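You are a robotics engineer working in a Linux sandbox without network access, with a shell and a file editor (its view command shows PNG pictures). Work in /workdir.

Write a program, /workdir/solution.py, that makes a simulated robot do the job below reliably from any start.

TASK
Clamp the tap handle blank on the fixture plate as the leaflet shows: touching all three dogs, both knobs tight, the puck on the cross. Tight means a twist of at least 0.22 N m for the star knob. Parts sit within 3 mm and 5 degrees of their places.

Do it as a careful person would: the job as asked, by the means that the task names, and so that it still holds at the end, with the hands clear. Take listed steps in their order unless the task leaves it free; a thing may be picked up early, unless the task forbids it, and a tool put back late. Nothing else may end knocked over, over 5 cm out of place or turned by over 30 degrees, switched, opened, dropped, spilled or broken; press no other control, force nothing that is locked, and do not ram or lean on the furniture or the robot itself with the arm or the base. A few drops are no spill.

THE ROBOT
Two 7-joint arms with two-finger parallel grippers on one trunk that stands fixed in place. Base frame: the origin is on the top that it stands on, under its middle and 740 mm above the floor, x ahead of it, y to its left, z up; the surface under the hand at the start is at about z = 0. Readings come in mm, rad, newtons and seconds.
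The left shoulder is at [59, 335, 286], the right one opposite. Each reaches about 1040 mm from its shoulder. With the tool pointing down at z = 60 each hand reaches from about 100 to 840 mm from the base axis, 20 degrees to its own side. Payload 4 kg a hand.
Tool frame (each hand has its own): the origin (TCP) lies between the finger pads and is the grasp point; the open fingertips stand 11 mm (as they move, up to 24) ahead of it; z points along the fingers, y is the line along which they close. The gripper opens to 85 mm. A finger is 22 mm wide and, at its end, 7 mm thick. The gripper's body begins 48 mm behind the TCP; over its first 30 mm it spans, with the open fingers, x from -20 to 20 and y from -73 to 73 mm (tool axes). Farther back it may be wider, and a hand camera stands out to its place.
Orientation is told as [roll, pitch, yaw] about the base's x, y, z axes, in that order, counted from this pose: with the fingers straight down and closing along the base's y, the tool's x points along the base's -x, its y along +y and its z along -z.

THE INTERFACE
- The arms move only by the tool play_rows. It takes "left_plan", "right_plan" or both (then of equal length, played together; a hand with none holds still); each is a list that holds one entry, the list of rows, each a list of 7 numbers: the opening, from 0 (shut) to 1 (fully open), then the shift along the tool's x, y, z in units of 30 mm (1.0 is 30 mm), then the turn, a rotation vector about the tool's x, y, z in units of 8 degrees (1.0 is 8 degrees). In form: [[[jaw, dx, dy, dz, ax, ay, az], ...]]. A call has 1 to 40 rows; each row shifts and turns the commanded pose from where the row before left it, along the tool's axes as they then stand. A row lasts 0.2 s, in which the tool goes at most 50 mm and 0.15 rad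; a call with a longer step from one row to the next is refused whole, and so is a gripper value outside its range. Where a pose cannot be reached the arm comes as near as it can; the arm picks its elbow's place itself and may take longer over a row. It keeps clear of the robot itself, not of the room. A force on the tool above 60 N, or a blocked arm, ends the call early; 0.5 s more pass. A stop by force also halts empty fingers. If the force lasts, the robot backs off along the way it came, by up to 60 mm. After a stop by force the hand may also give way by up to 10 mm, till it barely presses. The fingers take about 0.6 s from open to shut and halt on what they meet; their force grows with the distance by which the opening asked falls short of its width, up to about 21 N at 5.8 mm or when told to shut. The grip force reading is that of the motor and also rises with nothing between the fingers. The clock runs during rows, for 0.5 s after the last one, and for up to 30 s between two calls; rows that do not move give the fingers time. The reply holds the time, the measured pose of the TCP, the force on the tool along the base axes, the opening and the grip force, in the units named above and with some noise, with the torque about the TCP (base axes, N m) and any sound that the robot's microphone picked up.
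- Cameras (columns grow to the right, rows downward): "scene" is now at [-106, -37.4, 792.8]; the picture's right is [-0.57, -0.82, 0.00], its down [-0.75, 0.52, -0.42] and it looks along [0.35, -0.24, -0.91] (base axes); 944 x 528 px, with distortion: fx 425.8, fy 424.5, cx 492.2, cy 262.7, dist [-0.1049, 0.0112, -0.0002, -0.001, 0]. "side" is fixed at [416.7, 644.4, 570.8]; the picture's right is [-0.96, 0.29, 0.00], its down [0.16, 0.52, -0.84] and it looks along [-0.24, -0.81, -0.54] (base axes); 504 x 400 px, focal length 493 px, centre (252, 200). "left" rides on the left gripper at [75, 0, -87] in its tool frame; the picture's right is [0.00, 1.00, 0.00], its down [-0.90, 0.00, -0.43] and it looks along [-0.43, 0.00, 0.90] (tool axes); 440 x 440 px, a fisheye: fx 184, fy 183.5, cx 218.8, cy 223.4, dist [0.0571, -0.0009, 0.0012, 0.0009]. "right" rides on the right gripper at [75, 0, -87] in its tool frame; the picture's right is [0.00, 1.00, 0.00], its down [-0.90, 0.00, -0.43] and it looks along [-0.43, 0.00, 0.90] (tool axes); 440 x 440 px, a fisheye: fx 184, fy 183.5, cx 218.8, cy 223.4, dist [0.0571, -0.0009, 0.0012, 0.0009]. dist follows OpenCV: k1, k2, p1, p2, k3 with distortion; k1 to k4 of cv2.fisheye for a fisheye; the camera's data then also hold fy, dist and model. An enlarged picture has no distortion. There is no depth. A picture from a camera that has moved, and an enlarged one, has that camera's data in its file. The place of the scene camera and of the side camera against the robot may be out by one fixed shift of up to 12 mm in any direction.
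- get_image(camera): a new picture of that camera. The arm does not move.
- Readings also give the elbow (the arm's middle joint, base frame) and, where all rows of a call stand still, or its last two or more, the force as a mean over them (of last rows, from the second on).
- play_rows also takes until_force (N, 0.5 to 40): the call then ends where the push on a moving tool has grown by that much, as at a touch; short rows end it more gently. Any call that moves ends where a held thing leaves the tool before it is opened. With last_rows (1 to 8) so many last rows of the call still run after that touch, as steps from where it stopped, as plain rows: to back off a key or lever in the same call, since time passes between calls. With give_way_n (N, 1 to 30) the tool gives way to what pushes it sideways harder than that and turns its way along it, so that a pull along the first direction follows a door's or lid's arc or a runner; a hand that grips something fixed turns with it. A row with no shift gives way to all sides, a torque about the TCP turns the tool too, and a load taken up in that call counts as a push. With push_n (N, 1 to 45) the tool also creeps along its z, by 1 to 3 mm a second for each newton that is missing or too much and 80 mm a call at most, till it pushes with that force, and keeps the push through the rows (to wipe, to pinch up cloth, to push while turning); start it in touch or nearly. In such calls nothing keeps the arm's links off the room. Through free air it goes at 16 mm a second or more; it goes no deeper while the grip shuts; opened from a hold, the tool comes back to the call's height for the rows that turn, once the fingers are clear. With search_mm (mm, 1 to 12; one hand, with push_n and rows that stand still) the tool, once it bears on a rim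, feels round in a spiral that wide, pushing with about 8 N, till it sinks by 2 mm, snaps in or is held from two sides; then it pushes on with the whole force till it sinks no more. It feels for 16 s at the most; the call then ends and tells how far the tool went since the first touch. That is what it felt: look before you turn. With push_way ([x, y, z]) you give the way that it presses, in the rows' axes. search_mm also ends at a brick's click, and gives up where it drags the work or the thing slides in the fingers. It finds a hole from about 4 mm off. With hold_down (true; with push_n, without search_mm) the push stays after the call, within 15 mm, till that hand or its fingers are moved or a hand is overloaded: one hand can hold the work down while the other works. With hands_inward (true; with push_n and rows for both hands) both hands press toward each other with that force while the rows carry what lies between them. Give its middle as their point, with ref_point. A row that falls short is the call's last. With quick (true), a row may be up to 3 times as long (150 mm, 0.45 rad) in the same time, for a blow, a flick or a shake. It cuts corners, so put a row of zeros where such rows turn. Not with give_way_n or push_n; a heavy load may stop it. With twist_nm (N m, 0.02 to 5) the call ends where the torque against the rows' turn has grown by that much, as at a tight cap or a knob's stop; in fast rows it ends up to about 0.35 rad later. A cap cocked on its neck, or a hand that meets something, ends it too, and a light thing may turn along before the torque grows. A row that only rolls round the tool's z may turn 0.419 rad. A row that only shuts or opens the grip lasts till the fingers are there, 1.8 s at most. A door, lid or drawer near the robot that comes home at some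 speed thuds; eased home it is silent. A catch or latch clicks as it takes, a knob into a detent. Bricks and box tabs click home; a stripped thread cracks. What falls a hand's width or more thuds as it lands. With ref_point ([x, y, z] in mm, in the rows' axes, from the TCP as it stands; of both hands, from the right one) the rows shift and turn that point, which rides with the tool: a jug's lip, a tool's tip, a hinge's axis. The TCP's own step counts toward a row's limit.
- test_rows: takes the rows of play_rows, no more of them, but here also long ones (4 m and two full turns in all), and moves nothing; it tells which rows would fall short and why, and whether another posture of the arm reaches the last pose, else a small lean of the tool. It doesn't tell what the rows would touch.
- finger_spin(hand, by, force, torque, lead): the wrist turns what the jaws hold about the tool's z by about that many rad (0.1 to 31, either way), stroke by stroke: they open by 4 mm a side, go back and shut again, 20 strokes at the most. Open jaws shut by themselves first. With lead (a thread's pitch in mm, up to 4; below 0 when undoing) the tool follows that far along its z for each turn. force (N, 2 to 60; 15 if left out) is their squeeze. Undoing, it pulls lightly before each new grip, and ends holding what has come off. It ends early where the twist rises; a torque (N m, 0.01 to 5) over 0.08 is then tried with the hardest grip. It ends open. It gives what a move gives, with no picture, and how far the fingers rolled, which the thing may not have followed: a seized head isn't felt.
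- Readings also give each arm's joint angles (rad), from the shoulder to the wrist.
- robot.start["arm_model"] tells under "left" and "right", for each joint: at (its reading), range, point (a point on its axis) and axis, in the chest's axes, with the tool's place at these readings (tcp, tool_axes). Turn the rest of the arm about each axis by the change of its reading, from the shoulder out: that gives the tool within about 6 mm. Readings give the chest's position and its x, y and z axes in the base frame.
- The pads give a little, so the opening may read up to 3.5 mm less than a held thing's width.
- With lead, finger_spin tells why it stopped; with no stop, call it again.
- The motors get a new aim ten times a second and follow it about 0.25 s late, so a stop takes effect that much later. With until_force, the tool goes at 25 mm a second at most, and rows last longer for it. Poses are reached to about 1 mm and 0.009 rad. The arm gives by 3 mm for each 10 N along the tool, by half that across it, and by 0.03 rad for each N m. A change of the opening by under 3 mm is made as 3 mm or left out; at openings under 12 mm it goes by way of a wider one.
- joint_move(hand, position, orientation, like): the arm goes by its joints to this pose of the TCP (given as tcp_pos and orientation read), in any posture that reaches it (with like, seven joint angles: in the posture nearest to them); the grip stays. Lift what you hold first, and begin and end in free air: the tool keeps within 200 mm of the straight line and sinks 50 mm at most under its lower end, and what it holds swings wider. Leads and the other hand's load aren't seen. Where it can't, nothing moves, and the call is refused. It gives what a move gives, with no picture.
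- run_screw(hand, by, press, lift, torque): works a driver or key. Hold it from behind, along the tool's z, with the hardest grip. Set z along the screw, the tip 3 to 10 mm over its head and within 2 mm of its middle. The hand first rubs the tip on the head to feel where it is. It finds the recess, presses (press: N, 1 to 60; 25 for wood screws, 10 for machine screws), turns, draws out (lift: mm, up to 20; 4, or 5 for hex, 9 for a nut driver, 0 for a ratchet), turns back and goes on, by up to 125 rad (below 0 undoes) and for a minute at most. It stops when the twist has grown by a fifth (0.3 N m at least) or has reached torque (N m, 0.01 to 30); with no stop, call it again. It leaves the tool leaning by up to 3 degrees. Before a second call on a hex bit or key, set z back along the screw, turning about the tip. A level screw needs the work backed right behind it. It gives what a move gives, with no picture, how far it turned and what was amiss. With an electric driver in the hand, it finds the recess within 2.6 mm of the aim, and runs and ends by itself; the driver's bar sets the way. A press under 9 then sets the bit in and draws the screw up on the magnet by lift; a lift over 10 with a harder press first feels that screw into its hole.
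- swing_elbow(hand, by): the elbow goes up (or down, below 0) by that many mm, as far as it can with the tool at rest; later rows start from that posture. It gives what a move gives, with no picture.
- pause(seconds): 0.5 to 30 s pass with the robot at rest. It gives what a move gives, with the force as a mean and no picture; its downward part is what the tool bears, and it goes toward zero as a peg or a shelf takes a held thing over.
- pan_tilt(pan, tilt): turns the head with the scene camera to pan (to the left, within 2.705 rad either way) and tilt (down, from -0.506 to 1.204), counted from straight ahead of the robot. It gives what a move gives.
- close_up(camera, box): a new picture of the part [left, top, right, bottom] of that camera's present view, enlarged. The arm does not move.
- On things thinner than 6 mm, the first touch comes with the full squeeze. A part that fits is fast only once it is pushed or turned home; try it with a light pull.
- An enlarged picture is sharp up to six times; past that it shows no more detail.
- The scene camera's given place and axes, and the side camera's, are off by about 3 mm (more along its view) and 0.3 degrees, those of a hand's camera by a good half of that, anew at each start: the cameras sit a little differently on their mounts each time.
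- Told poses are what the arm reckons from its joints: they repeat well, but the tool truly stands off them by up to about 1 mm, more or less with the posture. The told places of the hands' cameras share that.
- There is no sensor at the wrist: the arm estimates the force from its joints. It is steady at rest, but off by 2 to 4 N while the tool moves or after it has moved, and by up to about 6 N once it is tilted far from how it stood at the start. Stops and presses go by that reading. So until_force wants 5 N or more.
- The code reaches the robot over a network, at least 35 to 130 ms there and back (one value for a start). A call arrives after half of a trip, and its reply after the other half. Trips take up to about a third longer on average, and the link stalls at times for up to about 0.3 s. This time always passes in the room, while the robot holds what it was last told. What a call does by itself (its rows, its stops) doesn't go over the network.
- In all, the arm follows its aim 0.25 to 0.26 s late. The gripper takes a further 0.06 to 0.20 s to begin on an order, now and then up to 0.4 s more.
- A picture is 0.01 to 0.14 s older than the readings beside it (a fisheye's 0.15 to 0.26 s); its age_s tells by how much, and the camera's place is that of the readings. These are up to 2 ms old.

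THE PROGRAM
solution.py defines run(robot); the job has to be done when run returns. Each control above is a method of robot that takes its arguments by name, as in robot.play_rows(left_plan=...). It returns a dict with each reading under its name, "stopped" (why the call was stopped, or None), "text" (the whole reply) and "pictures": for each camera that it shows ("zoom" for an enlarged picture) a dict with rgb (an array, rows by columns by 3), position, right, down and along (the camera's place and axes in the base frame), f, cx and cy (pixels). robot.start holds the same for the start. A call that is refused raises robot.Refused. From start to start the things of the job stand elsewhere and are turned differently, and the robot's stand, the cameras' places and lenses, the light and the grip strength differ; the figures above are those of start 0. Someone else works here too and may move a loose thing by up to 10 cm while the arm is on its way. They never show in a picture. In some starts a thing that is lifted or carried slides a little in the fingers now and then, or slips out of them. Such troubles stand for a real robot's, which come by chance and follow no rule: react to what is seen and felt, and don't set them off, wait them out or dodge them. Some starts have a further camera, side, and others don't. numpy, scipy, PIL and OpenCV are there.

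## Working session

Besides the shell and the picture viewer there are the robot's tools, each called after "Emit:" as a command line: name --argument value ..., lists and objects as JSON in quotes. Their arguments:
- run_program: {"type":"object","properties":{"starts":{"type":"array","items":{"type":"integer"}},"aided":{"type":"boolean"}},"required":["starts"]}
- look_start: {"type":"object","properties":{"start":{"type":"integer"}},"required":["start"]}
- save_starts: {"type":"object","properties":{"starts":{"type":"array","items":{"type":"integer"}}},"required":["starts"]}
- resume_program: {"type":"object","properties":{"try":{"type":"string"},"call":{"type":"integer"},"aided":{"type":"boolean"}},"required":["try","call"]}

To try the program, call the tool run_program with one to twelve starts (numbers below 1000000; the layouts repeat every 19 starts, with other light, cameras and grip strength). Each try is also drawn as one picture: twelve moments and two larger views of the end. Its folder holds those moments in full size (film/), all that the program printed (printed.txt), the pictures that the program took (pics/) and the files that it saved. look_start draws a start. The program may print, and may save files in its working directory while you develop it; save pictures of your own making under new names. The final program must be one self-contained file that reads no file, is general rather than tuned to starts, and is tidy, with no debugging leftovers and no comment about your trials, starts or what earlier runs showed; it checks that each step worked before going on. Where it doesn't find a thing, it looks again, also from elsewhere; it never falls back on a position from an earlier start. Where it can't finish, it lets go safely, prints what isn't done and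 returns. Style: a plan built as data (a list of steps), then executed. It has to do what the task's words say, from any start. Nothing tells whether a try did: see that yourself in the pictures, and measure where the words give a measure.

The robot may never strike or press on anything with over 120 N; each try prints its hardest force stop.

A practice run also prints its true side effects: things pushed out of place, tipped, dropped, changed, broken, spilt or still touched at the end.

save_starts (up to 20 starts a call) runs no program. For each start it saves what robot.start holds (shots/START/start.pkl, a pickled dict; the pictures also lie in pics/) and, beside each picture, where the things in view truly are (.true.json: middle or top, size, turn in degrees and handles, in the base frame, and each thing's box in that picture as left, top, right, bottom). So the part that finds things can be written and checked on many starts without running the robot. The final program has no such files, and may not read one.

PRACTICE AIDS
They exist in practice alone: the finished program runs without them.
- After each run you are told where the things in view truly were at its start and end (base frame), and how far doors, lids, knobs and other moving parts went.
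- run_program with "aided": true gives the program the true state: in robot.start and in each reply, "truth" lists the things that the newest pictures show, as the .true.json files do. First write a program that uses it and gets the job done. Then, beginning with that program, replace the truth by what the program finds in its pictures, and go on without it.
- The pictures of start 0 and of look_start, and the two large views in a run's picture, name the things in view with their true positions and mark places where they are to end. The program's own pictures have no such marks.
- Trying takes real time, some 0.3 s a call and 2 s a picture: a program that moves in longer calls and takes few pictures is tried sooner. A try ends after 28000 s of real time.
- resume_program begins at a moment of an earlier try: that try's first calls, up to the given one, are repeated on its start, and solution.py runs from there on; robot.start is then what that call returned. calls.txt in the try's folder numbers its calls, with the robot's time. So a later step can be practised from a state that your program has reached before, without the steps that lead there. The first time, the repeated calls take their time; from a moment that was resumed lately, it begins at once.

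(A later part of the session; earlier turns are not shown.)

```bash
cd /workdir; cat src/p8*.py
```

```text
# ---------------------------------------------------------------- the steps of the job

@dataclass(frozen=True, eq=False)
class Step:
    """What to do, with which kind of thing, and where: in the plate's frame, whose z = 0 is the table."""
    action: str
    kind: str
    place: tuple = (0, 0, 0)
    heading: float = 0.0

    @property
    def pose(self):
        return shift(*self.place) @ turn(Z, self.heading)

    def __str__(self):
        return f'{self.action} the {self.kind} at {self.place[:2]}'


ENTRY = {'dog': 13.5, 'post': 13.5, 'bar': 20.0}  # how far a part slides into its hole or onto its stud
SHORT_OF_DOGS = shift(6, -4)  # where long parts are set down, to be pushed home afterwards
PLAY = {'strip': 25, 'blank': 25, 'puck': 1.8}  # how far from its place a part may be seen; 6 in a hole or on a stud
MAX_GAP = 0.5  # between the blank and a dog
FLUSH = PLATE_TOP + 3  # the height of fingertips that bear on both the strip and the blank
SHOVES = [((-125, 18), 0), ((24, -27.5), 90), ((125, 0), 180)]  # where on a long part, and toward which heading
STUD_TOP, THREAD_PITCH = 70.0, 1.25
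KNOB_DROP = 4.5  # a knob that catches on its stud while it is held jolts the plate, so it is let go of just above
SNUG_TWIST, FINAL_TWIST = 0.25, 0.4  # N m
PARKING_SPOTS = [(22.5, -42.5), (-22.5, -42.5), (0, -55), (22.5, -76), (-22.5, -76), (135, -42.5), (-135, -42.5)]
PARKING_RESTS = {  # pegs are laid down; a puck or knob that is let go of at a slant falls upright
    'dog': attitudes((90,), 45), 'post': attitudes((90,), 45), 'bar': turn(Z, np.array([0, 180, 90, 270.0])),
    'puck': attitudes((0, 20, 38, 55, 90), 90), 'knob': attitudes((0, 20, 38, 55, 90), 90),
}


class Worker:
    """Carries the steps out. Whether a part is in its place is always judged by where it was last seen."""

    def __init__(self, cell, plan):
        self.cell, self.world, self.plan = cell, cell.world, plan
        self.scout = Scout(cell)
        self.finished = set()  # the steps whose result can't be told from a part's place
        self.tries = Counter()

    # the state of the job

    def place_of(self, step):
        return self.world.plate.pose @ step.pose

    def occupant(self, step):
        """The part that sits at a step's place, or None."""
        for thing in self.world.all(step.kind):
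            x, y, z = origin(inverse(self.place_of(step)) @ thing.pose)
            askew = apart(alike(thing.kind, thing.pose), self.place_of(step))[1].min()
            if np.hypot(x, y) < PLAY.get(step.kind, 6) and -3.5 < z < (10.5 if step.kind == 'knob' else 3.5) \
                    and tilt(thing.pose) < (8 if step.kind == 'dog' else 4) and (is_round(step.kind) or askew < 13):
                return thing
        return None

    def open_places(self, kind):
        return [step for step in self.plan if (step.action, step.kind) == ('put', kind) and not self.is_done(step)]

    def loose(self):
        placed = [self.occupant(step) for step in self.plan if step.action == 'put']
        return [thing for thing in self.world.things if thing.kind in PARTS and thing not in placed]

    def is_done(self, step):
        return self.occupant(step) is not None if step.action == 'put' else step in self.finished

    def gaps(self, step):
        """How far the blank is from each of the three dogs."""
        dog_steps = [other for other in self.plan if other.kind == 'dog']
        for dog_step in dog_steps:
            self.occupant(dog_step).pose = self.place_of(dog_step)
        return np.array([self.scout.gap(self.occupant(step), self.occupant(dog_step)) for dog_step in dog_steps])

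    # handling

    def approach(self, move):
        """Brings the fingers down at a thing, after a last look at it; tells the pose that they are meant to have."""
        arm, thing = move.arm, move.thing
        grip = inverse(thing.pose) @ move.start @ move.grip
        self.cell.make_way_for(arm)
        arm.opening = move.opening
        arm.travel(backed_off(thing.pose @ grip, arm.balls()))
        if thing is self.world.plate:
            self.scout.follow_plate(arm.camera.look(origin(thing.pose @ grip), 110))
        else:
            self.last_look(arm.camera, thing)
        goal = thing.pose @ grip
        if arm.feel(goal @ shift(z=-25)) > 4 or arm.feel(goal) > 3:
            if thing.kind in PARTS:
                self.world.forget(thing)
            arm.fail(goal, f'the fingers met something on their way to the {thing.kind}')
        return goal

    def last_look(self, camera, thing):
        before, along = thing.centre, thing.pose[:3, 0]
        toward_end = np.sign((origin(camera.pose) - before) @ along) * max(0, SOLIDS[thing.kind][0].half_x - 60)
        self.scout.review(camera.look(before + toward_end * along, close_half_width(thing.kind) - abs(toward_end) / 2), thing)
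        if self.world.lost or norm(thing.centre - before) > 3.5:
            raise Trouble(f'something has moved at the {thing.kind}')

    def reach(self, grips):
        """Brings the fingers of a hand down at a point of the plate; tells the arm and the pose it is meant to have."""
        plate = self.world.plate
        move = cheapest(plan_move(arm, plate, grips, room=0) for arm in self.cell.arms_for(origin(plate.pose @ grips.tools[0])))
        if move is None:
            raise Trouble('there is no room for the fingers on the plate')
        return move.arm, self.approach(move)

    def shove(self, step, spot, facing):
        """Pushes the strip and what lies on it with the edge of the shut fingers, to a little past their place."""
        thing, place, way = self.occupant(step), self.place_of(step), turn(Z, facing)[:3, 0]
        off = origin(inverse(place) @ thing.pose @ shift(*spot) - shift(*spot))
        stroke = 7 + max(0, -off @ way)
        start = np.r_[np.add(step.place[:2], spot), FLUSH] - (11 + stroke) * way
        arm, pose = self.reach(grips_at(start, facing))
        arm.feel(shift(*(stroke + 2) * place[:3, :3] @ way) @ pose, force=8)
        thing.pose = place @ shift(*(off - (off @ way) * way))
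        arm.go(pose)
        self.withdraw(arm)

    def pinch(self, point, facing, width):
        """Shuts the fingers at a point of the plate and opens them again, which squares what lies between them."""
        arm, pose = self.reach(grips_at(point, facing, width, width + 22))
        arm.settle(pose)
        arm.set_opening(0)
        squared = abs(arm.width - width) < 4
        arm.set_opening(width + 12)
        self.withdraw(arm)
        if not squared:
            raise Trouble('the fingers did not close on what they were to square')

    def shut_on(self, move):
        arm = move.arm
        arm.set_opening(0)
        if not (move.grips.width - 4.5 if move.grips.exact else 6) < arm.width < move.grips.width + 4.5:
            arm.fail(arm.pose, f'the fingers closed to {arm.width:.0f} mm, which is not the width of the {move.thing.kind}')

    def pick(self, move):
        arm, thing = move.arm, move.thing
        start = inverse(thing.pose) @ move.start
        self.approach(move)
        x, _, z = origin(inverse(arm.pose) @ thing.pose @ start) - origin(inverse(move.grip))
        self.world.forget(thing)
        self.shut_on(move)
        self.world.lost.remove(thing)
        self.finished -= {step for step in self.finished if (step.action, step.kind) == ('snug', thing.kind)}
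        arm.held, arm.hold, arm.held_width = thing, shift(x, 0, z) @ inverse(move.grip), move.grips.width
        if arm.feel(shift(z=15) @ arm.pose, force=12) > 5:
            arm.give_up_load()
            arm.fail(arm.pose, f'the {thing.kind} is stuck')
        arm.go(shift(z=max(15, HIGH - lowest(arm.pose, arm.balls()))) @ arm.pose)

    def check_hold(self, arm):
        """Looks whether the load has slid or turned in the fingers."""
        kind, tool = arm.held.kind, arm.pose
        resting = Thing(kind, tool @ arm.hold)
        point = origin(tool @ shift(x=100, z=15)) if kind in ('strip', 'blank') else resting.centre
        views = [arm.camera.look(point, min(70, EXTENT[kind] + 5))]
        freedom = np.zeros((4, 6))
        freedom[:3, :3], freedom[3, 3:] = tool[:3, :3].T, tool[:3, 1]
        rated = []
        for drop, swing, turns in [(0, 0, False), *itertools.product((0, 4, 8), (0, -12, 12), [True])]:
            pose = shift(z=-drop) @ tool @ shift(z=15) @ turn(Y, swing) @ shift(z=-15) @ arm.hold
            thing = fit(Thing(kind, pose), views, freedom[:3 + turns], reaches=WIDE_REACHES[2:])
            rated.append((support(thing, views)[0] * (1 if turns else 1.2), thing))
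        score, thing = max(rated, key=lambda item: item[0])
        aside = (thing.centre - resting.centre) @ tool[:3, 1]
        hold = shift(y=-aside) @ inverse(tool) @ thing.pose
        distance, degrees = apart(hold, arm.hold)
        if score > 0.3 and (distance > 4 or degrees > 3):
            arm.hold = hold

    def aim(self, arm, target, entry=0):
        """Carries the load to right above the target; tells the tool's pose that brings it there."""
        plate, balls = self.world.plate, arm.balls()
        on_plate = inverse(plate.pose) @ target
        goal = target @ inverse(arm.hold)
        arm.travel(shift(z=max(entry + 15, HIGH - lowest(goal, balls))) @ goal)
        self.check_hold(arm)
        view = arm.camera.look(origin(target), 110)
        view.cover_things([Thing(arm.held.kind, arm.pose @ arm.hold)])
        self.scout.follow_plate(view)
        goal = plate.pose @ on_plate @ inverse(arm.hold)
        arm.go(shift(z=origin(arm.pose - goal)[2]) @ goal)
        return goal

    def lower(self, arm, target, entry=0):
        """Carries the load over the target and lowers it; tells how far above the target it came to rest."""
        goal = self.aim(arm, target, entry)
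        if arm.feel(shift(z=entry + 6) @ goal) < 4:
            arm.go(shift(z=entry + 4) @ goal)
            arm.feel(goal, beyond=-4 * Z, force=6)
        return origin(arm.pose - goal)[2]

    def feel_for_hole(self, arm):
        """Presses down and feels round till the load sinks; tells how far it sank."""
        before = arm.pose
        arm.play([arm.row()] * 3, push_n=10, search_mm=4, push_way=arm.own_axes(-Z))
        return origin(before - arm.pose)[2]

    def seat(self, arm, target):
        """Brings the load to where it can be let go of at the target; tells whether it got there."""
        if arm.held.kind == 'knob':
            goal = self.aim(arm, shift(z=KNOB_DROP) @ target)
            if arm.feel(goal) < 2.5:
                arm.settle(goal)
            return apart(arm.pose, goal)[0] < 4
        entry = ENTRY.get(arm.held.kind, 0)
        left = self.lower(arm, target, entry)
        if entry and 3 < left < entry + 5:
            left -= self.feel_for_hole(arm)
        return left < max(4, entry - 6)

    def release(self, arm, drop=0.0):
        """Lets go of the load, draws the hand back and looks at where the thing has come to lie."""
        thing = arm.give_up_load()
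        thing.pose = shift(z=-drop) @ thing.pose
        arm.set_opening(arm.held_width + FINGER_ROOM)
        self.withdraw(arm)
        if self.scout.inspect(levelled(thing) if tilt(thing.pose) < 10 else thing, expected=tilt(thing.pose) < 10):
            self.world.lost.remove(thing)

    def withdraw(self, arm):
        if lowest(arm.pose, arm.balls()) < HIGH - 5:
            arm.go(arm.pose @ shift(z=-20), backed_off(arm.pose, arm.balls()))

    def target_of(self, step):
        """Where a step's part is set down."""
        if step.kind == 'knob':
            return shift(z=STUD_TOP - 1 - step.place[2]) @ self.place_of(step)
        return self.place_of(step) @ SHORT_OF_DOGS if step.kind in ('strip', 'blank') else self.place_of(step)

    def direct_move(self, thing, step):
        """A move that brings a part straight to its place; a knob is held upright, so that it can be turned."""
        grips, roll = (grips_across('knob', 0), 120) if thing.kind == 'knob' else (grips_across(thing.kind), 0)
        target = self.target_of(step)
        arms = self.cell.arms_for((thing.centre + origin(target)) / 2)
        return cheapest(plan_move(arm, thing, grips, target, roll=roll) for arm in arms)

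    def is_free(self, kind, pose, things, room):
        balls = carry_balls(pose, balls_of(kind))
        return (World(things).distance_to_things(balls[:, :3]) - balls[:, 3]).min() > room

    def parking_poses(self, thing):
        """Poses in which a part can be left on free spots of the plate, the best first."""
        others = [other for other in self.world.things if other is not thing and other is not self.world.plate]
        rims = np.vstack([rim for solid in SOLIDS[thing.kind] for rim in rims_of(solid)])
        for rest in PARKING_RESTS.get(thing.kind, ()):
            rest = rest @ shift(*-Thing(thing.kind, np.eye(4)).centre)
            rest = shift(z=PLATE_TOP - carry(rest, rims)[:, 2].min()) @ rest
            poses = (self.world.plate.pose @ shift(*spot) @ rest for spot in PARKING_SPOTS)
            yield from itertools.islice((pose for pose in poses if self.is_free(thing.kind, pose, others, 12)), 2)

    def parking_move(self, thing, askew):
        """A move that leaves a part where it is easier to take for its own step; or None."""
        step = self.open_places(thing.kind)[0]
        takes = sorted(((move.cost, arm, grips) for arm in self.cell.arms for grips in all_grips(thing.kind, askew)
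                        if (move := plan_move(arm, thing, grips))), key=lambda take: take[0])
        fallback = None
        for pose in self.parking_poses(thing) if takes else ():
            onward = self.direct_move(Thing(thing.kind, pose), step) if tilt(pose) < 1 or thing.kind in ENTRY else True
            if onward or fallback is None:
                move = cheapest((plan_move(arm, thing, grips, pose) for _, arm, grips in takes), takes[0][0] + 5)
                if move and onward:
                    return move
                fallback = fallback or move
        return fallback

    def choose(self, things, step):
        """The move for a step; of the last two parts of a kind it leaves one that can be brought to the other place."""
        moves = (self.direct_move(thing, step) for thing in sorted(things, key=lambda thing: round(tilt(thing.pose) / 20)))
        if len(things) == 2 and step.kind in ('bar', 'knob'):
            moves = list(moves)
            for move in filter(None, moves):
                other = things[things[0] is move.thing]
                move.cost += 10 * (self.direct_move(other, self.open_places(step.kind)[1]) is None)
        return cheapest(moves)

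    def park_one(self, things):
        """Moves the first of these things that can be moved to a parking spot."""
        move = next(filter(None, (self.parking_move(thing, askew) for askew in (False, True) for thing in things)), None)
        if move is None:
            self.world.forget(things[0])
            raise Trouble(f'there is no way to take the {things[0].kind}')
        self.pick(move)
        self.lower(move.arm, move.target)
        self.release(move.arm)

    # actions

    def survey(self, step):
        self.scout.survey(pan=(-0.1, 0.15, -0.35)[self.tries[step] % 3])
        self.finished.add(step)

    def put(self, step):
        loose = self.loose()
        things = [thing for thing in loose if thing.kind == step.kind]
        in_the_way = [thing for thing in loose if thing not in things
                      and not self.is_free(step.kind, self.target_of(step), [thing], 5)]
        if in_the_way:
            return self.park_one(in_the_way)
        move = self.choose(things, step)
        if move is None:
            near = [other for other in loose if min(norm(other.centre - thing.centre) for thing in things) < 70]
            return self.park_one(sorted(near, key=lambda thing: thing.kind != step.kind))
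        arm = move.arm
        self.pick(move)
        for _ in range(3):
            if self.seat(arm, move.target):
                return self.release(arm, KNOB_DROP * (step.kind == 'knob'))
            arm.go(shift(z=max(5, HIGH - lowest(arm.pose, arm.balls()))) @ arm.pose)
        arm.fail(arm.pose, f'the {step.kind} does not go into its place')

    def snug(self, step):
        """Looks whether a long part is at the dogs, and pushes it there if it is not.

        The dogs sit loosely and would lean if the blank were pushed against them. The strip meets them at their feet,
        so the fingers always bear on both parts, and leave the blank flush with the strip.
        """
        leeway = 0.1 * self.tries[step]
        near = self.scout.locate(self.occupant(step), step.pose)[0] < 1.5 + 2 * leeway
        wide = near and step.kind == 'blank' and self.gaps(step) > MAX_GAP + leeway
        if near and not np.any(wide):
            return self.finished.add(step)
        for spot, facing in SHOVES if near and wide[0] and leeway else SHOVES[1:]:
            self.shove(step, spot, facing)
        self.pinch((22, step.place[1] + 1.2, FLUSH), 90, WIDTHS[step.kind])

    def square(self, step):
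        """Looks whether a bar lies square to the blank, and turns it by its heel if it does not."""
        if self.scout.locate(self.occupant(step), step.pose)[1] < 2.5:
            return self.finished.add(step)
        self.pinch(origin(step.pose @ shift(-44, 0, 2)), 0, WIDTHS['bar'])

    def look_again(self, thing, expected):
        self.world.things.remove(thing)
        found = self.scout.inspect(Thing(thing.kind, expected), expected=True)
        if not found:
            self.world.lost.append(thing)
        return found

    def tighten(self, step):
        """Screws a knob down, stroke by stroke, till it takes the twist."""
        knob = self.occupant(step)
        for stroke in (240, 180, 120, 60):
            if move := cheapest(plan_move(arm, knob, grips_across('knob', 0), room=13, roll=stroke)
                                for arm in self.cell.arms_for(knob.centre)):
                break
        else:
            raise Trouble('there is no room to turn the knob')
        arm, tight = move.arm, False
        self.approach(move)
        first = heading(arm.pose)

        def turned():
            return (first - heading(arm.pose) + 30) % 360 - 30

        for _ in range(12 * 360 // stroke):
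            self.shut_on(move)
            if arm.roll(stroke - turned(), THREAD_PITCH, twist_nm=SNUG_TWIST):
                arm.set_opening(move.opening)
                self.shut_on(move)
                tight = 'torque' in (arm.roll(30, THREAD_PITCH, step=1.2, twist_nm=FINAL_TWIST) or '')
            arm.set_opening(move.opening)
            if tight:
                break
            arm.roll(-60 * ((turned() + 5) // 60))
        expected = shift(*origin(self.place_of(step))) @ turn(Z, heading(arm.pose @ inverse(move.grip)))
        self.withdraw(arm)
        knob = self.look_again(knob, expected)
        if not (tight and knob and abs(origin(knob.pose - expected)[2]) < 3):
            raise Trouble('the knob is not tight on its bar')
        self.finished.add(step)

    def check(self, step):
        """Draws the hands clear and looks once more at all the parts."""
        _, views = self.scout.overview()
        for thing in [thing for thing in self.world.things if thing.kind in PARTS]:
            score, share = support(thing, views, self.world)
            if share > 0.6 and score < 0.15:
                self.world.forget(thing)
        if not self.world.lost:
            self.finished.add(step)

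    def recover(self):
        """After trouble: sets down what is held, opens the fingers and draws the hands back."""
        for arm in self.cell.arms:
            if arm.held:
                self.put_aside(arm)
            elif arm.opening == 0:
                arm.set_opening(arm.width + FINGER_ROOM)
            self.withdraw(arm)

    def put_aside(self, arm):
        thing = arm.held
        if lowest(arm.pose, arm.balls()) > HIGH - 25:
            grips = Grips(arm.held_width, inverse(arm.hold)[None], np.zeros(1))
            poses = itertools.chain(self.parking_poses(thing), [thing.pose])
            move = next(filter(None, (plan_move(arm, thing, grips, pose) for pose in poses)), None)
            if move:
                self.lower(arm, move.target)
            else:
                arm.feel(shift(z=-lowest(arm.pose, arm.balls())) @ arm.pose)
        self.release(arm)
```

```bash
cd /workdir; cat src/p9*.py; cat dev/harness.py; cat dev/build.sh dev/deploy.sh dev/lg.sh dev/ed.py dev/rl.py
```

```text
# ---------------------------------------------------------------- the plan

STOCK_PLACE = (-2.4, 34.9)  # the middle of a long part that touches all three dogs
PLAN = [
    Step('survey', 'plate'),
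    *(Step('put', 'dog', (*hole, 18)) for hole in ((-135, 25), (-45, 70), (90, 70))),
    Step('put', 'strip', (*STOCK_PLACE, 18)),
    Step('snug', 'strip', (*STOCK_PLACE, 18)),
    Step('put', 'blank', (*STOCK_PLACE, 26)),
    Step('snug', 'blank', (*STOCK_PLACE, 26)),
    *(Step('put', 'post', (u, -65, 18)) for u, _ in STUDS),
    *(Step('put', 'bar', (*stud, 50), heading=90) for stud in STUDS),
    *(Step('put', 'knob', (*stud, 62)) for stud in STUDS),
    Step('snug', 'blank', (*STOCK_PLACE, 26)),
    *(Step('square', 'bar', (*stud, 50), heading=90) for stud in STUDS),
    *(Step('tighten', 'knob', (*stud, 62)) for stud in STUDS),
    Step('put', 'puck', (*STOCK_PLACE, 50)),
    Step('check', 'plate'),
]
MAX_TRIES = 12


def run(robot):
    worker = Worker(Cell(robot), PLAN)
    troubles = (Trouble, robot.Refused)

    def undone():
        return [step for step in PLAN if not worker.is_done(step)]

    while undone() and max(worker.tries.values(), default=0) < MAX_TRIES:
        step = undone()[0]
        try:
            worker.recover()
            if step.action != 'survey':
                worker.scout.take_stock()
                step = undone()[0]
            getattr(worker, step.action)(step)
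        except troubles as trouble:
            print(f'Trouble with "{step}": {trouble}')
        worker.tries[step] += 1
    try:
        worker.recover()
        worker.cell.make_way_for(None)
    except troubles as trouble:
        print(f'Trouble on the way to rest: {trouble}')
    print('Not done: ' + '; '.join(map(str, undone())) if undone() else 'The blank is clamped.')


# ======================= development harness (not part of the final program)
import builtins, time, traceback, pickle, resource
np.set_printoptions(precision=1, suppress=True, linewidth=220)
_logf = open('log.txt', 'a')
_S = dict(t=0, truth=[], n=0, pics=0, fmax=0)
def log(*a): builtins.print(f"[{_S['t']:6.1f} c{_S['n']}]", *a, file=_logf, flush=True)
def print(*a):
    log('PRINT', *a); builtins.print(f"{_S['t']:.0f}s", str(a[0])[:200])
_NAMES={'fixture plate':'plate','brass stop dog':'dog','fiberboard spoil strip':'strip','walnut tap handle blank':'blank','touch-off puck':'puck','heel post':'post','clamp bar':'bar','star knob':'knob','fixture leaflet':'leaflet','pin board':'board'}
_ZC=dict(dog=4.25,post=9.25,knob=11.5,puck=8,strip=4,blank=12,bar=6,plate=35,board=14,leaflet=0)
def _mid(t): return carry(t.pose, np.array([[-4.5*(t.kind=='bar'),0,_ZC[t.kind]]]))[0]
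def _true(t):
    c=[x for x in _S['truth'] if _NAMES.get(x['name'])==t.kind]
    if not c: return 'no truth'
    x=min(c,key=lambda x:norm(np.array(x['centre'])-_mid(t)))
    return f"err {_mid(t)-x['centre']} trueT{x['tilt']} yaw{x['yaw']}"
def _d(t): return f"{t.kind} {_mid(t)} T{tilt(t.pose):.1f} h{heading(t.pose):.1f}"
class _Proxy:
    def __init__(s, r): s.r=r; s.start=r.start; s.Refused=r.Refused
    def __getattr__(s, name):
        f=getattr(s.r,name)
        def g(**k):
            r=f(**k); _S['n']+=1; _S['t']=r.get('time_s',_S['t'])
            if r.get('truth') is not None: _S['truth']=r['truth']
            if name=='swing_elbow': log('   SWING',k,np.array(r[k['hand']+'_joint angles']),np.array(r[k['hand']+'_elbow']),np.array(r[k['hand']+'_tcp_pos']),r['stopped'])
            if name=='close_up': _S['pics']+=1; log('   pic',_S['pics'],k)
            for h in('left','right'):
                if h+'_plan' in k:
                    rows=k[h+'_plan'][0]; F=np.array(r[h+'_wrist_force'])
                    snd={a:b for a,b in r.items() if any(w in a for w in('sound','hear','micro'))}
                    if 'left the tool' in (r['stopped'] or ''): log('SLIP',r['text'][:120],list(r),[(x['name'],x['centre'],x['tilt']) for x in _S['truth']][:0])
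                    log('   ',h[0].upper(),len(rows),'jaw',round(rows[-1][0]*85),{a:(np.round(b,2).tolist() if isinstance(b,list) else b) for a,b in k.items() if 'plan' not in a} or '','->',np.array(r[h+'_tcp_pos']),np.degrees(r[h+'_orientation']),'F',F,'Tz',r[h+'_ft_torque'][2],'w',r[h+'_width'],'j',np.array(r[h+'_joint angles']),(r['stopped'] or '')[:150],snd or '')
                    if snd and any(snd.values()): _S.setdefault('sounds',[]).append((round(_S['t']),*snd.values()))
            return r
        return g
def _wrap(cls,name,pre=None,post=None):
    f=getattr(cls,name) if cls else globals()[name]
    def g(*a,**k):
        x=pre(*a,**k) if pre else None
        r=f(*a,**k)
        if post: post(r,x,*a,**k)
        return r
    if cls: setattr(cls,name,g)
    else: globals()[name]=g
def _dump(w):
    c=w.cell
    d=dict(things=[(t.kind,t.pose) for t in w.world.things],area=w.world.area,fin=[i for i,s in enumerate(PLAN) if s in w.finished],start=_S['start'],
        cams=[(k.mount,k.correction) for k in (c.arms[0].camera,c.arms[1].camera,c.scene)],open=[a.opening for a in c.arms])
    _S.setdefault('states',{})[_S['n']]=d; pickle.dump(_S['states'],open('states.pkl','wb'))
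def _stock():
    return ' '.join(f"{_NAMES[x['name']]}{[int(c) for c in x['centre']]}y{x['yaw']:.0f}t{x['tilt']}".replace(', ',',') for x in _S['truth'] if _NAMES.get(x['name']) in('dog','blank','strip','plate'))
for _a in('survey','put','snug','square','tighten','check'):
    _wrap(Worker,_a,lambda s,step:(_dump(s),log('STEP',step,'cpu',round(time.process_time()))))
_wrap(Worker,'shove',lambda s,st,sp,f:log(' SHOVE',sp,f),lambda r,x,*a:log(' SHOVED',_stock()))
_wrap(Worker,'pinch',lambda s,p,f,w:log(' PINCH',p,f),lambda r,x,*a:log(' PINCHED',_stock()))
_wrap(Worker,'seat',None,lambda r,x,s,arm,t:log(' SEAT',r,arm.held.kind,_true(Thing(arm.held.kind,arm.pose@arm.hold))))
_wrap(Scout,'locate',lambda *a:_S.__setitem__('sups',[]),lambda r,x,s,t,p:log(' LOCATE',t.kind,'off',origin(inverse(s.world.plate.pose@p)@t.pose)[:2],round(r[1],1),_true(t),_S['sups'],'pic',_S['pics']))
_wrap(Worker,'check',lambda s,st:s.gaps([x for x in PLAN if x.kind=='blank'][0]))
_wrap(Worker,'pick',lambda s,m:log(' PICK',m.arm.side,_d(m.thing),'cost',round(m.cost,1),'width',round(m.grips.width,1),'lean',round(angle((m.start@m.grip)[:3,2],-Z)),round(angle((m.target@m.grip)[:3,2],-Z)),'to',origin(m.target)))
_wrap(Worker,'park_one',lambda s,t:log(' PARK',[_d(x) for x in t]))
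_wrap(Worker,'put_aside',lambda s,a:log(' PUT ASIDE'))
def _hold(r,old,s,arm):
    t=Thing(arm.held.kind,arm.pose@arm.hold); ch=arm.hold@inverse(old); o=Thing(t.kind,arm.pose@old)
    log(' HOLD',t.kind,'shift',(t.centre-o.centre)@arm.pose[:3,:3],'turn',np.degrees(rotation_between(np.eye(4),ch)),'| old',_true(o),'| new',_true(t),'sup',_S['sups'][0],max(_S['sups'][1:]),'pic',_S['pics'])
_wrap(Worker,'check_hold',lambda s,arm:(_S.__setitem__('sups',[]),arm.hold.copy())[1],_hold)
_wrap(None,'support',None,lambda r,x,t,*a:_S.setdefault('sups',[]).append(round(float(r[0]),2)))
_wrap(Worker,'lower',lambda s,*a:s.world.plate.pose.copy(),lambda r,x,s,*a:log(' LOWER left',round(r,1),'plate moved',origin(s.world.plate.pose-x)[:2],round(heading(s.world.plate.pose)-heading(x),2)))
_wrap(Worker,'feel_for_hole',None,lambda r,x,*a:log(' SEARCH sank',round(r,1)))
_wrap(Worker,'gaps',None,lambda r,x,s,st:log(' GAPS',st.kind,r.round(2).tolist(),'pic',_S['pics'],'dog tilts',[_true(s.occupant(d))[-20:].split('trueT')[-1].split()[0] for d in PLAN if d.kind=='dog']))
_wrap(None,'identify',None,lambda r,x,*a:log('  identify',round(r[0],2),_d(r[1])))
_wrap(Scout,'inspect',lambda s,g,**k:(log(' INSPECT',_d(g),k),_S.__setitem__('sups',[]))[0],lambda r,x,*a,**k:log('  found',_d(r),_true(r),_S['sups'][:1]) if r else log('  NOT found'))
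_wrap(Scout,'review',lambda s,v,t:(_S.__setitem__('sups',[]),t.centre)[1],lambda r,x,s,v,t:log(' REVIEW',t.kind,'moved',t.centre-x,_true(t),_S['sups'],'lost',[_d(q) for q in s.world.lost]))
_wrap(Scout,'find_fixture',None,lambda r,x,s,k,w,sh:log(' FIXTURE',_d(r),_true(r)))
_wrap(Scout,'survey',None,lambda r,x,s,**k:log(' SURVEY',[(_d(t),_true(t)) for t in s.world.things]))
_wrap(Scout,'overview',lambda *a,**k:log(' OVERVIEW'))
_wrap(Scout,'hand_view',lambda s,p,h,**k:log(' HANDVIEW',p,h))
_run=run
def run(robot):
    t0=time.time()
    proxy=_Proxy(robot)
    if 'arm_model' in robot.start: _S['start']={k:v for k,v in robot.start.items() if k!='truth'}
    else: exec(open('/workdir/dev/resume.py').read(),globals()); _resume(proxy)
    try: _run(proxy)
    except BaseException:
        log(traceback.format_exc()); builtins.print(traceback.format_exc()[-900:])
    builtins.print(f"sim {_S['t']:.0f}s real {time.time()-t0:.0f}s cpu {time.process_time():.0f}s calls {_S['n']} pics {_S['pics']} mem {resource.getrusage(0).ru_maxrss//1024}",_S.get('sounds',''))
#!/bin/bash
cd /workdir; cat src/p[0-9]_*.py > dev/sol.py
#!/bin/bash
cd /workdir; dev/build.sh; cat dev/sol.py dev/harness.py > solution.py; python -c "import ast;ast.parse(open('solution.py').read())"; python -m pyflakes dev/sol.py 2>/dev/null
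#!/bin/bash
# lg.sh run start from to  : log lines between two sim times
awk -v a=$3 -v b=$4 '{t=substr($0,2,6)+0} t>=a&&t<=b' /workdir/runs/$1_start$2/log.txt | grep -v '  pic' | sed -e "s/stopped in row \([0-9]*\) ([a-z]* hand): /STOP\1 /; s/the force on the tool changed.*/force/; s/the torque grew.*/torque/; s/it sank and bears.*/sank/; s/{'until_force': \([0-9.]*\)}/UF\1/; s/  */ /g; s/\[ /[/g; s/ \]/]/g; s/0\.0, //g" | cut -c1-${5:-200}
def sub(f,a,b,n=1):
    f='/workdir/src/'+[x for x in __import__('os').listdir('/workdir/src') if x.startswith(f)][0]
    s=open(f).read(); assert s.count(a)==n,(f,a,s.count(a)); open(f,'w').write(s.replace(a,b))
def between(f,a,b,new):
    f='/workdir/src/'+[x for x in __import__('os').listdir('/workdir/src') if x.startswith(f)][0]
    s=open(f).read(); assert s.count(a)==1,(f,a,s.count(a)); i=s.index(a); j=s.index(b,i+1) if b else len(s); open(f,'w').write(s[:i]+new+s[j:])
"""helpers to reload a run: log, states, views"""
import re,glob,json,pickle,cv2,numpy as np,types
from sol import *
np.set_printoptions(precision=1,suppress=True,linewidth=200)
class Run:
    def __init__(s,run,start):
        s.dir=f'/workdir/runs/{run}_start{start}'
        s.log=open(s.dir+'/log.txt').read().split('\n')
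        s.states=pickle.load(open(s.dir+'/states.pkl','rb'))
        s.files=sorted(glob.glob(s.dir+'/pics/*zoom.png'),key=lambda f:int(f.split('/')[-1].split('_')[0]))
        s.pics={}; arm={}
        for i,l in enumerate(s.log):
            m=re.match(r'\[\s*([\d.]+) c(\d+)\]\s+([LR]) \d+ jaw .*-> \[(.*?)\] \[(.*?)\] F.* w ([\d.]+)',l)
            if m:
                f=lambda t:np.array(t.split(),float)
                arm[{'L':'left','R':'right'}[m[3]]]=(frame(Rotation.from_euler('xyz',f(m[5]),degrees=True).as_matrix(),f(m[4]))@DOWN,float(m[6]))
            m=re.match(r"\[\s*([\d.]+) c(\d+)\]\s+pic (\d+) \{'camera': '(\w+)'",l)
            if m: s.pics[int(m[3])]=dict(t=float(m[1]),call=int(m[2]),cam=m[4],arm=arm.get(m[4]),line=i)
        s.start=next(iter(s.states.values()))['start']
    def state(s,call):
        ks=[k for k in s.states if k<=call and s.states[k]['things']]
        return s.states[max(ks)] if ks else s.states[min(k for k in s.states if s.states[k]['things'])]
    def world(s,call): return World([Thing(k,p.copy()) for k,p in s.state(call)['things']])
    def view(s,n):
        p=s.pics[n]; f=s.files[n-1]; pic=json.load(open(f[:-4]+'.json')); pic['rgb']=cv2.imread(f)[...,::-1].copy()
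        st=s.state(p['call']); logs=np.log(s.start['pictures'][p['cam']]['rgb'].reshape(-1,3)+8.0)
        cam=types.SimpleNamespace(correction=st['cams'][['left','right','scene'].index(p['cam'])][1],cast=np.median(logs-logs[:,1:2],0))
        v=View(cam,pic)
        if p['arm']: v.cover(carry_balls(p['arm'][0],gripper_balls(p['arm'][1])))
        return v
def draw(v,things,world=None,size=520):
    im=v.rgb[...,::-1].copy(); im[v.hidden>0]//=2; k=size/im.shape[1]; im=cv2.resize(im,None,fx=k,fy=k)
    for t in things:
        pts=outline(t.kind,t.pose,v.eye,2)[0]; pts=pts[in_sight(pts,t,v,world)]
        for p in (v.project(pts)+.5)*k: cv2.circle(im,tuple(map(int,p)),1,(0,255,0),-1)
    return im
def rectify(v,pose,z,half=(170,170),k=2):
    u,w=np.meshgrid(np.arange(-half[0],half[0],1/k),np.arange(half[1],-half[1],-1/k))
    px=v.project(carry(pose,np.c_[u.ravel(),w.ravel(),np.full(u.size,z)])).astype(np.float32).reshape(*u.shape,2)
    im=cv2.remap(v.rgb[...,::-1].copy(),px[...,0],px[...,1],cv2.INTER_LINEAR)
    for a in range(-150,151,50):
        cv2.line(im,(int((a+half[0])*k),0),(int((a+half[0])*k),12),(0,255,0)); cv2.line(im,(0,int((half[1]-a)*k)),(12,int((half[1]-a)*k)),(0,255,0))
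    return im
```

```bash
cd /workdir; grep -E "STEP|PICK|PARK|PRINT|ASIDE" runs/027_start81/log.txt | cut -c1-230 | head -90; cat dev/tf.py
```

```text
[   0.0 c0] STEP survey the plate at (0, 0) cpu 0
[ 121.6 c74] STEP put the dog at (-135, 25) cpu 22
[ 121.6 c74]  PICK right dog [261.9  40.7  18. ] T0.0 h-0.2 cost 1.5 width 16 lean 0 0 to [295.4 -15.   18. ]
[ 165.7 c96] STEP put the dog at (-45, 70) cpu 23
[ 165.7 c96]  PICK right dog [220.9 257.1  19.3] T0.0 h-6.4 cost 2.1 width 16 lean 0 0 to [ 340.3 -104.5   18. ]
[ 192.3 c116] STEP put the dog at (90, 70) cpu 23
[ 192.3 c116]  PARK ['dog [404.7   9.3   7.3] T90.1 h6.4']
[ 192.3 c116]  PICK right dog [404.7   9.3   7.3] T90.1 h6.4 cost 3.4 width 16 lean 0 15 to [ 217.  -172.2   26. ]
[ 221.0 c136] STEP put the dog at (90, 70) cpu 26
[ 221.0 c136]  PICK left dog [ 220.8 -176.4   25.6] T89.7 h80.1 cost 12.8 width 16 lean 45 45 to [ 340.1 -240.4   18. ]
[ 269.7 c158] STEP put the strip at (-2.4, 34.9) cpu 26
[ 269.7 c158]  PARK ['strip [ 292.6 -375.8   11.6] T6.0 h0.5', 'bar [ 351.9 -392.6   29.1] T0.0 h0.6', 'bar [ 232.4 -392.4   27.4] T0.0 h0.6']
[ 269.7 c158]  PICK right bar [ 351.9 -392.6   29.1] T0.0 h0.6 cost 4.4 width 24 lean 8 8 to [ 227.2 -168.7   18. ]
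[ 302.9 c179] STEP put the strip at (-2.4, 34.9) cpu 27
[ 302.9 c179]  PARK ['strip [ 292.6 -375.8   11.6] T6.0 h0.5', 'bar [ 232.4 -392.4   27.4] T0.0 h0.6']
[ 302.9 c179]  PICK right bar [ 232.4 -392.4   27.4] T0.0 h0.6 cost 5.1 width 24 lean 16 16 to [228.3 -10.7  18. ]
[ 331.3 c200] STEP put the strip at (-2.4, 34.9) cpu 27
[ 331.3 c200]  PICK left strip [ 292.6 -375.8   11.6] T6.0 h0.5 cost 3.8 width 55 lean 10 8 to [ 301.5 -153.7   18. ]
[ 349.9 c206] PRINT Trouble with "put the strip at (-2.4, 34.9)": the fingers closed to 0 mm, which is not the width of the strip
[ 366.4 c215] STEP put the strip at (-2.4, 34.9) cpu 29
[ 366.4 c215]  PARK ['strip [ 402.7 -499.2    9.9] T0.0 h91.0']
[ 366.4 c215] PRINT Trouble with "put the strip at (-2.4, 34.9)": there is no way to take the strip
[ 372.3 c221] STEP put the strip at (-2.4, 34.9) cpu 30
[ 372.3 c221]  PARK ['strip [ 402.5 -499.9    6.4] T0.0 h90.8']
[ 372.3 c221] PRINT Trouble with "put the strip at (-2.4, 34.9)": there is no way to take the strip
[ 379.2 c227] STEP put the strip at (-2.4, 34.9) cpu 31
[ 379.2 c227]  PICK right strip [ 296.7 -587.7   25.5] T0.0 h1.0 cost 4.1 width 55 lean 8 8 to [ 301.5 -153.7   18. ]
[ 406.7 c247] STEP snug the strip at (-2.4, 34.9) cpu 31
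[ 444.7 c272] STEP snug the strip at (-2.4, 34.9) cpu 31
[ 446.6 c274] STEP put the blank at (-2.4, 34.9) cpu 32
[ 446.6 c274]  PICK right blank [ 293.2 -471.    34.2] T0.0 h0.6 cost 2.6 width 55 lean 16 16 to [ 301.  -154.3   26. ]
[ 449.4 c276] PRINT Trouble with "put the blank at (-2.4, 34.9)": something has moved at the blank
[ 456.6 c282] STEP put the blank at (-2.4, 34.9) cpu 33
[ 456.6 c282]  PICK right blank [ 294.1 -500.2   33.5] T0.0 h0.7 cost 2.8 width 55 lean 16 16 to [ 301.  -154.3   26. ]
[ 485.0 c302] STEP snug the blank at (-2.4, 34.9) cpu 34
[ 521.3 c325] STEP snug the blank at (-2.4, 34.9) cpu 34
[ 527.3 c333] STEP put the post at (-90, -65) cpu 34
[ 527.3 c333]  PARK ['bar [229.1 -17.3  24.7] T0.0 h89.9']
[ 527.3 c333]  PICK right bar [229.1 -17.3  24.7] T0.0 h89.9 cost 4.6 width 24 lean 0 0 to [228.3 -20.2  18. ]
[ 558.0 c353] STEP put the post at (-90, -65) cpu 35
[ 558.0 c353]  PARK ['bar [228.1 -16.7  23.7] T0.0 h-90.3']
[ 558.0 c353]  PICK right bar [228.1 -16.7  23.7] T0.0 h-90.3 cost 2.0 width 24 lean 8 8 to [228.2 -19.8  18. ]
[ 581.1 c373] STEP put the post at (-90, -65) cpu 35
[ 581.1 c373]  PARK ['bar [228.3 -14.9  24. ] T0.0 h-89.8']
[ 581.1 c373]  PICK right bar [228.3 -14.9  24. ] T0.0 h-89.8 cost 2.0 width 24 lean 8 8 to [228. -20.  18.]
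[ 604.3 c393] STEP put the post at (-90, -65) cpu 36
[ 604.3 c393]  PARK ['bar [229.1 -15.2  24. ] T0.0 h-90.0']
[ 604.3 c393]  PICK right bar [229.1 -15.2  24. ] T0.0 h-90.0 cost 2.0 width 24 lean 8 8 to [228.2 -20.5  18. ]
[ 628.7 c413] STEP put the post at (-90, -65) cpu 36
[ 628.7 c413]  PARK ['bar [228.6 -15.9  24.5] T0.0 h-90.1']
[ 628.7 c413]  PICK left bar [228.6 -15.9  24.5] T0.0 h-90.1 cost 2.7 width 24 lean 8 8 to [228.2 -20.5  18. ]
[ 660.1 c434] STEP put the post at (-90, -65) cpu 37
[ 660.1 c434]  PARK ['bar [227.8 -16.8  23.2] T0.0 h-89.7']
[ 660.1 c434]  PICK left bar [227.8 -16.8  23.2] T0.0 h-89.7 cost 2.3 width 24 lean 0 0 to [227.8 -19.9  18. ]
[ 683.2 c454] STEP put the post at (-90, -65) cpu 37
[ 683.2 c454]  PARK ['bar [227.7 -15.2  23.6] T0.0 h-89.8']
[ 683.2 c454]  PICK left bar [227.7 -15.2  23.6] T0.0 h-89.8 cost 1.9 width 24 lean 8 8 to [227.5 -20.   18. ]
[ 706.5 c474] STEP put the post at (-90, -65) cpu 38
[ 706.5 c474]  PARK ['bar [227.8 -15.3  23.7] T0.0 h-90.4']
[ 706.5 c474]  PICK left bar [227.8 -15.3  23.7] T0.0 h-90.4 cost 1.9 width 24 lean 8 8 to [227.6 -20.   18. ]
[ 729.8 c494] STEP put the post at (-90, -65) cpu 38
[ 729.8 c494]  PARK ['bar [227.9 -15.3  23.2] T0.0 h-90.2']
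[ 729.8 c494]  PICK left bar [227.9 -15.3  23.2] T0.0 h-90.2 cost 2.0 width 24 lean 8 8 to [227.7 -19.9  18. ]
[ 753.1 c514] STEP put the post at (-90, -65) cpu 39
[ 753.1 c514]  PARK ['bar [227.2 -15.9  23.9] T0.0 h-89.8']
[ 753.1 c514]  PICK left bar [227.2 -15.9  23.9] T0.0 h-89.8 cost 1.9 width 24 lean 8 8 to [227.5 -19.8  18. ]
[ 776.0 c534] STEP put the post at (-90, -65) cpu 39
[ 776.0 c534]  PARK ['bar [228.2 -17.   23.2] T0.0 h-90.3']
[ 776.0 c534]  PICK left bar [228.2 -17.   23.2] T0.0 h-90.3 cost 2.0 width 24 lean 8 8 to [227.7 -20.   18. ]
[ 799.2 c554] STEP put the post at (-90, -65) cpu 40
[ 799.2 c554]  PARK ['bar [228.2 -16.8  23.7] T0.0 h-90.0']
[ 799.2 c554]  PICK left bar [228.2 -16.8  23.7] T0.0 h-90.0 cost 1.9 width 24 lean 8 8 to [227.8 -20.   18. ]
[ 827.2 c575] PRINT Not done: put the post at (-90, -65); put the post at (90, -65); put the bar at (-90, -20); put the bar at (90, -20); put the knob at (-90, -20); put the knob at (90, -20); snug the blank at (-2.4, 34.9); squar
from rl import *
import sys,time
rng=np.random.default_rng(0)
def robust(plate,v,w,seeds,reaches):
    out=[]
    for s in seeds:
        t=Thing('plate',plate.pose@s); w2=w.without(plate)
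        fit(t,[v],SLIDING,w2,reaches); out.append((support(t,[v],w2),t))
    return max(out,key=lambda x:x[0][0])
for st in map(int,sys.argv[1:]):
    r=Run('027',st)
    for n,p in r.pics.items():
        if p['cam']=='scene' or p['t']<60 or p['t']>1400: continue
        prev=r.log[p['line']-1]; nxt=r.log[p['line']+1]
        kind='aim' if 'HOLD' in prev else 'loc' if 'LOCATE' in nxt else 'reach' if any(k in ' '.join(r.log[p['line']-3:p['line']]) for k in('SHOVE ','PINCH ')) else None
        if not kind: continue
        w=r.world(p['call']); v=r.view(n); plate=w.plate
        if kind=='aim':
            k=re.search(r'HOLD (\w+)',prev)[1]
        t0=time.time()
        (s0,sh),best=robust(plate,v,w,[np.eye(4)],(8,6,*WIDE_REACHES))
        (s1,_),near=robust(plate,v,w,[np.eye(4)],WIDE_REACHES[2:])
        ref=best if s0>s1 else near
        ok=[0,0]; bad=[]
        for i in range(6):
            a=rng.uniform(0,6.28); q=Thing('plate',ref.pose@shift(6*np.cos(a),6*np.sin(a))@turn(Z,rng.uniform(-1.5,1.5)))
            w.things[0]=q
            for j,re_ in enumerate((WIDE_REACHES,(8,6,*WIDE_REACHES))):
                (s,_),t=robust(q,v,w,[np.eye(4)],re_); g=apart(t.pose,ref.pose)[0]<1.0; ok[j]+=g
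                if not g: bad.append(round(s,2))
        print(st,n,kind,f'share {sh:.2f} wide {s0:.2f} near {s1:.2f} diff',np.r_[apart(best.pose,near.pose)],'moved',np.r_[apart(ref.pose,plate.pose)],ok,max(bad,default=''),flush=True)
```

```bash
cd /workdir; for s in 76 84 85 78; do echo == $s; grep -E "GAPS|LOCATE|STEP (tighten|square|check)" runs/027_start$s/log.txt | cut -c1-170; done; tail -5 runs/027_start76/printed.txt; ls runs/027_start76
```

```text
== 76
[ 250.0 c161]  LOCATE strip off [ 6.4 -3.9] 0.2 err [-0.2 -1.2 -0. ] trueT0 yaw-12.0 [0.52] pic 59
[ 290.6 c186]  LOCATE strip off [1.5 0.2] 0.1 err [-0.3 -0.4 -0. ] trueT0 yaw-12.0 [0.51] pic 63
[ 321.2 c209]  LOCATE blank off [ 5.6 -3.9] 0.4 err [-0.9 -1.4 -0. ] trueT0 yaw-12.0 [0.59] pic 69
[ 357.7 c234]  LOCATE blank off [-1.  -0.3] 0.1 err [ 0.3 -1.1 -0. ] trueT0 yaw-11.0 [0.6] pic 73
[ 363.4 c240]  GAPS blank [0.34, 0.01, 0.19] pic 76 dog tilts ['1', '0', '0']
[ 571.5 c391]  LOCATE blank off [-0.7 -0.3] 0.3 err [ 0.4 -1.4 -0. ] trueT0 yaw-11.0 [0.5] pic 116
[ 576.4 c397]  GAPS blank [0.36, 0.15, 0.29] pic 119 dog tilts ['0', '0', '0']
[ 576.4 c397] STEP square the bar at (-90, -20) cpu 33
[ 578.1 c399]  LOCATE bar off [ 1.5 -0.2] 0.2 err [-0.4  0.2 -0. ] trueT0 yaw168.0 [0.69] pic 120
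[ 578.1 c399] STEP square the bar at (90, -20) cpu 33
[ 579.9 c401]  LOCATE bar off [ 0.1 -0.4] 0.1 err [ 0.4 -0.6 -0. ] trueT0 yaw168.0 [0.67] pic 121
[ 579.9 c401] STEP tighten the knob at (-90, -20) cpu 33
[ 694.0 c448] STEP tighten the knob at (90, -20) cpu 33
[ 876.8 c549]  GAPS blank [0.12, 0.4, 0.98] pic 140 dog tilts ['0', '0', '0']
[ 876.8 c549] STEP check the plate at (0, 0) cpu 35
== 84
[ 349.0 c209]  LOCATE strip off [ 5.4 -4. ] 0.2 err [ 0.1  1.2 -0. ] trueT0 yaw-4.0 [0.46] pic 75
[ 381.3 c232]  LOCATE strip off [-0.4  0. ] 0.1 err [ 1.4  0.2 -0. ] trueT0 yaw-4.0 [0.63] pic 79
[ 407.9 c254]  LOCATE blank off [ 2.2 -3.7] 0.4 err [ 1.9 -0.2 -0. ] trueT0 yaw-4.0 [0.39] pic 85
[ 441.0 c277]  LOCATE blank off [-1.4  0.6] 0.2 err [ 1.4  0.1 -0. ] trueT0 yaw-4.0 [0.53] pic 89
[ 446.3 c283]  GAPS blank [0.22, -0.03, -0.37] pic 92 dog tilts ['1', '0', '0']
[ 638.6 c409]  LOCATE blank off [-0.7  0.4] 0.2 err [-0.5 -0.3 -0. ] trueT0 yaw-4.0 [0.53] pic 123
[ 644.5 c415]  GAPS blank [0.18, -0.06, -0.31] pic 126 dog tilts ['0', '0', '0']
[ 644.5 c415] STEP square the bar at (-90, -20) cpu 37
[ 646.6 c417]  LOCATE bar off [ 0.9 -0.9] 0.1 err [-0.6  0.1 -0. ] trueT0 yaw176.0 [0.69] pic 127
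[ 646.6 c417] STEP square the bar at (90, -20) cpu 37
[ 648.5 c419]  LOCATE bar off [ 0.3 -0.8] 0.2 err [-0.6  0.1 -0. ] trueT0 yaw176.0 [0.64] pic 128
[ 648.5 c419] STEP tighten the knob at (-90, -20) cpu 38
[ 757.9 c466] STEP tighten the knob at (90, -20) cpu 38
[ 906.0 c539]  GAPS blank [0.3, -0.27, -0.21] pic 142 dog tilts ['1', '0', '0']
[ 906.0 c539] STEP check the plate at (0, 0) cpu 40
== 85
[ 267.1 c163]  LOCATE strip off [ 7.4 -4.4] 0.1 err [ 0.1 -1.2 -0. ] trueT0 yaw-26.0 [0.55] pic 59
[ 299.6 c186]  LOCATE strip off [ 0.7 -0.4] 0.5 err [-0.4 -1.  -0. ] trueT0 yaw-26.0 [0.74] pic 63
[ 332.4 c208]  LOCATE blank off [ 9.8 -2.9] 0.9 err [ 0.5 -1.7 -0. ] trueT0 yaw154.0 [0.57] pic 69
[ 367.8 c234]  LOCATE blank off [-0.5 -0.6] 0.0 err [-1.1 -2.2 -0. ] trueT0 yaw154.0 [0.61] pic 73
[ 373.8 c240]  GAPS blank [0.26, 0.01, 0.53] pic 76 dog tilts ['0', '0', '0']
[ 537.4 c360]  LOCATE blank off [ 0.5 -0.3] 0.2 err [ 0.2 -2.1 -0. ] trueT0 yaw154.0 [0.56] pic 107
[ 543.3 c366]  GAPS blank [-0.0, 0.17, 0.36] pic 110 dog tilts ['0', '0', '0']
[ 543.3 c366] STEP square the bar at (-90, -20) cpu 30
[ 545.2 c368]  LOCATE bar off [ 0.5 -0.7] 0.2 err [ 0.1 -0.8 -0. ] trueT0 yaw-25.0 [0.53] pic 111
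[ 545.2 c368] STEP square the bar at (90, -20) cpu 30
[ 547.1 c370]  LOCATE bar off [ 1.4 -0.8] 0.2 err [ 0.  -1.7 -0. ] trueT0 yaw-26.0 [0.59] pic 112
[ 547.1 c370] STEP tighten the knob at (-90, -20) cpu 31
[ 671.9 c424] STEP tighten the knob at (90, -20) cpu 31
[ 864.4 c538]  GAPS blank [0.05, 0.36, 0.55] pic 136 dog tilts ['0', '0', '0']
[ 864.4 c538] STEP check the plate at (0, 0) cpu 34
== 78
[ 244.3 c159]  LOCATE strip off [ 7.4 -3.8] 0.2 err [ 0.9  0.2 -0. ] trueT0 yaw90.0 [0.62] pic 59
[ 281.2 c182]  LOCATE strip off [ 0.3 -0. ] 0.1 err [-0.  -0.2 -0. ] trueT0 yaw90.0 [0.77] pic 63
[ 311.2 c204]  LOCATE blank off [ 6.2 -2.1] 1.0 err [ 0.2  1.2 -0. ] trueT0 yaw89.0 [0.65] pic 69
[ 352.3 c231]  LOCATE blank off [2.6 0.3] 0.2 err [ 1.1  0.2 -0. ] trueT0 yaw90.0 [0.59] pic 73
[ 392.8 c256]  LOCATE blank off [-0.7  0.6] 0.0 err [ 0.3  0.5 -0. ] trueT0 yaw90.0 [0.58] pic 77
[ 398.3 c262]  GAPS blank [-0.06, -0.13, -0.03] pic 80 dog tilts ['0', '0', '0']
[ 728.8 c442]  LOCATE blank off [-0.4  0. ] 0.1 err [ 0.2 -0.5 -0. ] trueT0 yaw90.0 [0.57] pic 128
[ 734.3 c448]  GAPS blank [-0.04, 0.16, 0.26] pic 131 dog tilts ['0', '0', '0']
[ 734.3 c448] STEP square the bar at (-90, -20) cpu 46
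[ 736.2 c450]  LOCATE bar off [1.1 0.6] 0.3 err [ 0.9 -0.4 -0. ] trueT0 yaw-90.0 [0.69] pic 132
[ 736.2 c450] STEP square the bar at (90, -20) cpu 46
[ 738.2 c452]  LOCATE bar off [-0.  0.] 0.1 err [ 0.9 -0.3 -0. ] trueT0 yaw-90.0 [0.68] pic 133
[ 738.2 c452] STEP tighten the knob at (-90, -20) cpu 46
[ 847.4 c499] STEP tighten the knob at (90, -20) cpu 47
[ 991.0 c573]  GAPS blank [-0.06, 0.04, 0.08] pic 147 dog tilts ['0', '0', '0']
[ 991.0 c573] STEP check the plate at (0, 0) cpu 48
544s Trouble with "put the knob at (90, -20)": something has moved at the knob
882s The blank is clamped.
sim 882s real 1585s cpu 36s calls 559 pics 147 mem 221 
calls.txt
film
film.png
log.txt
pics
printed.txt
solution.py
states.pkl
```

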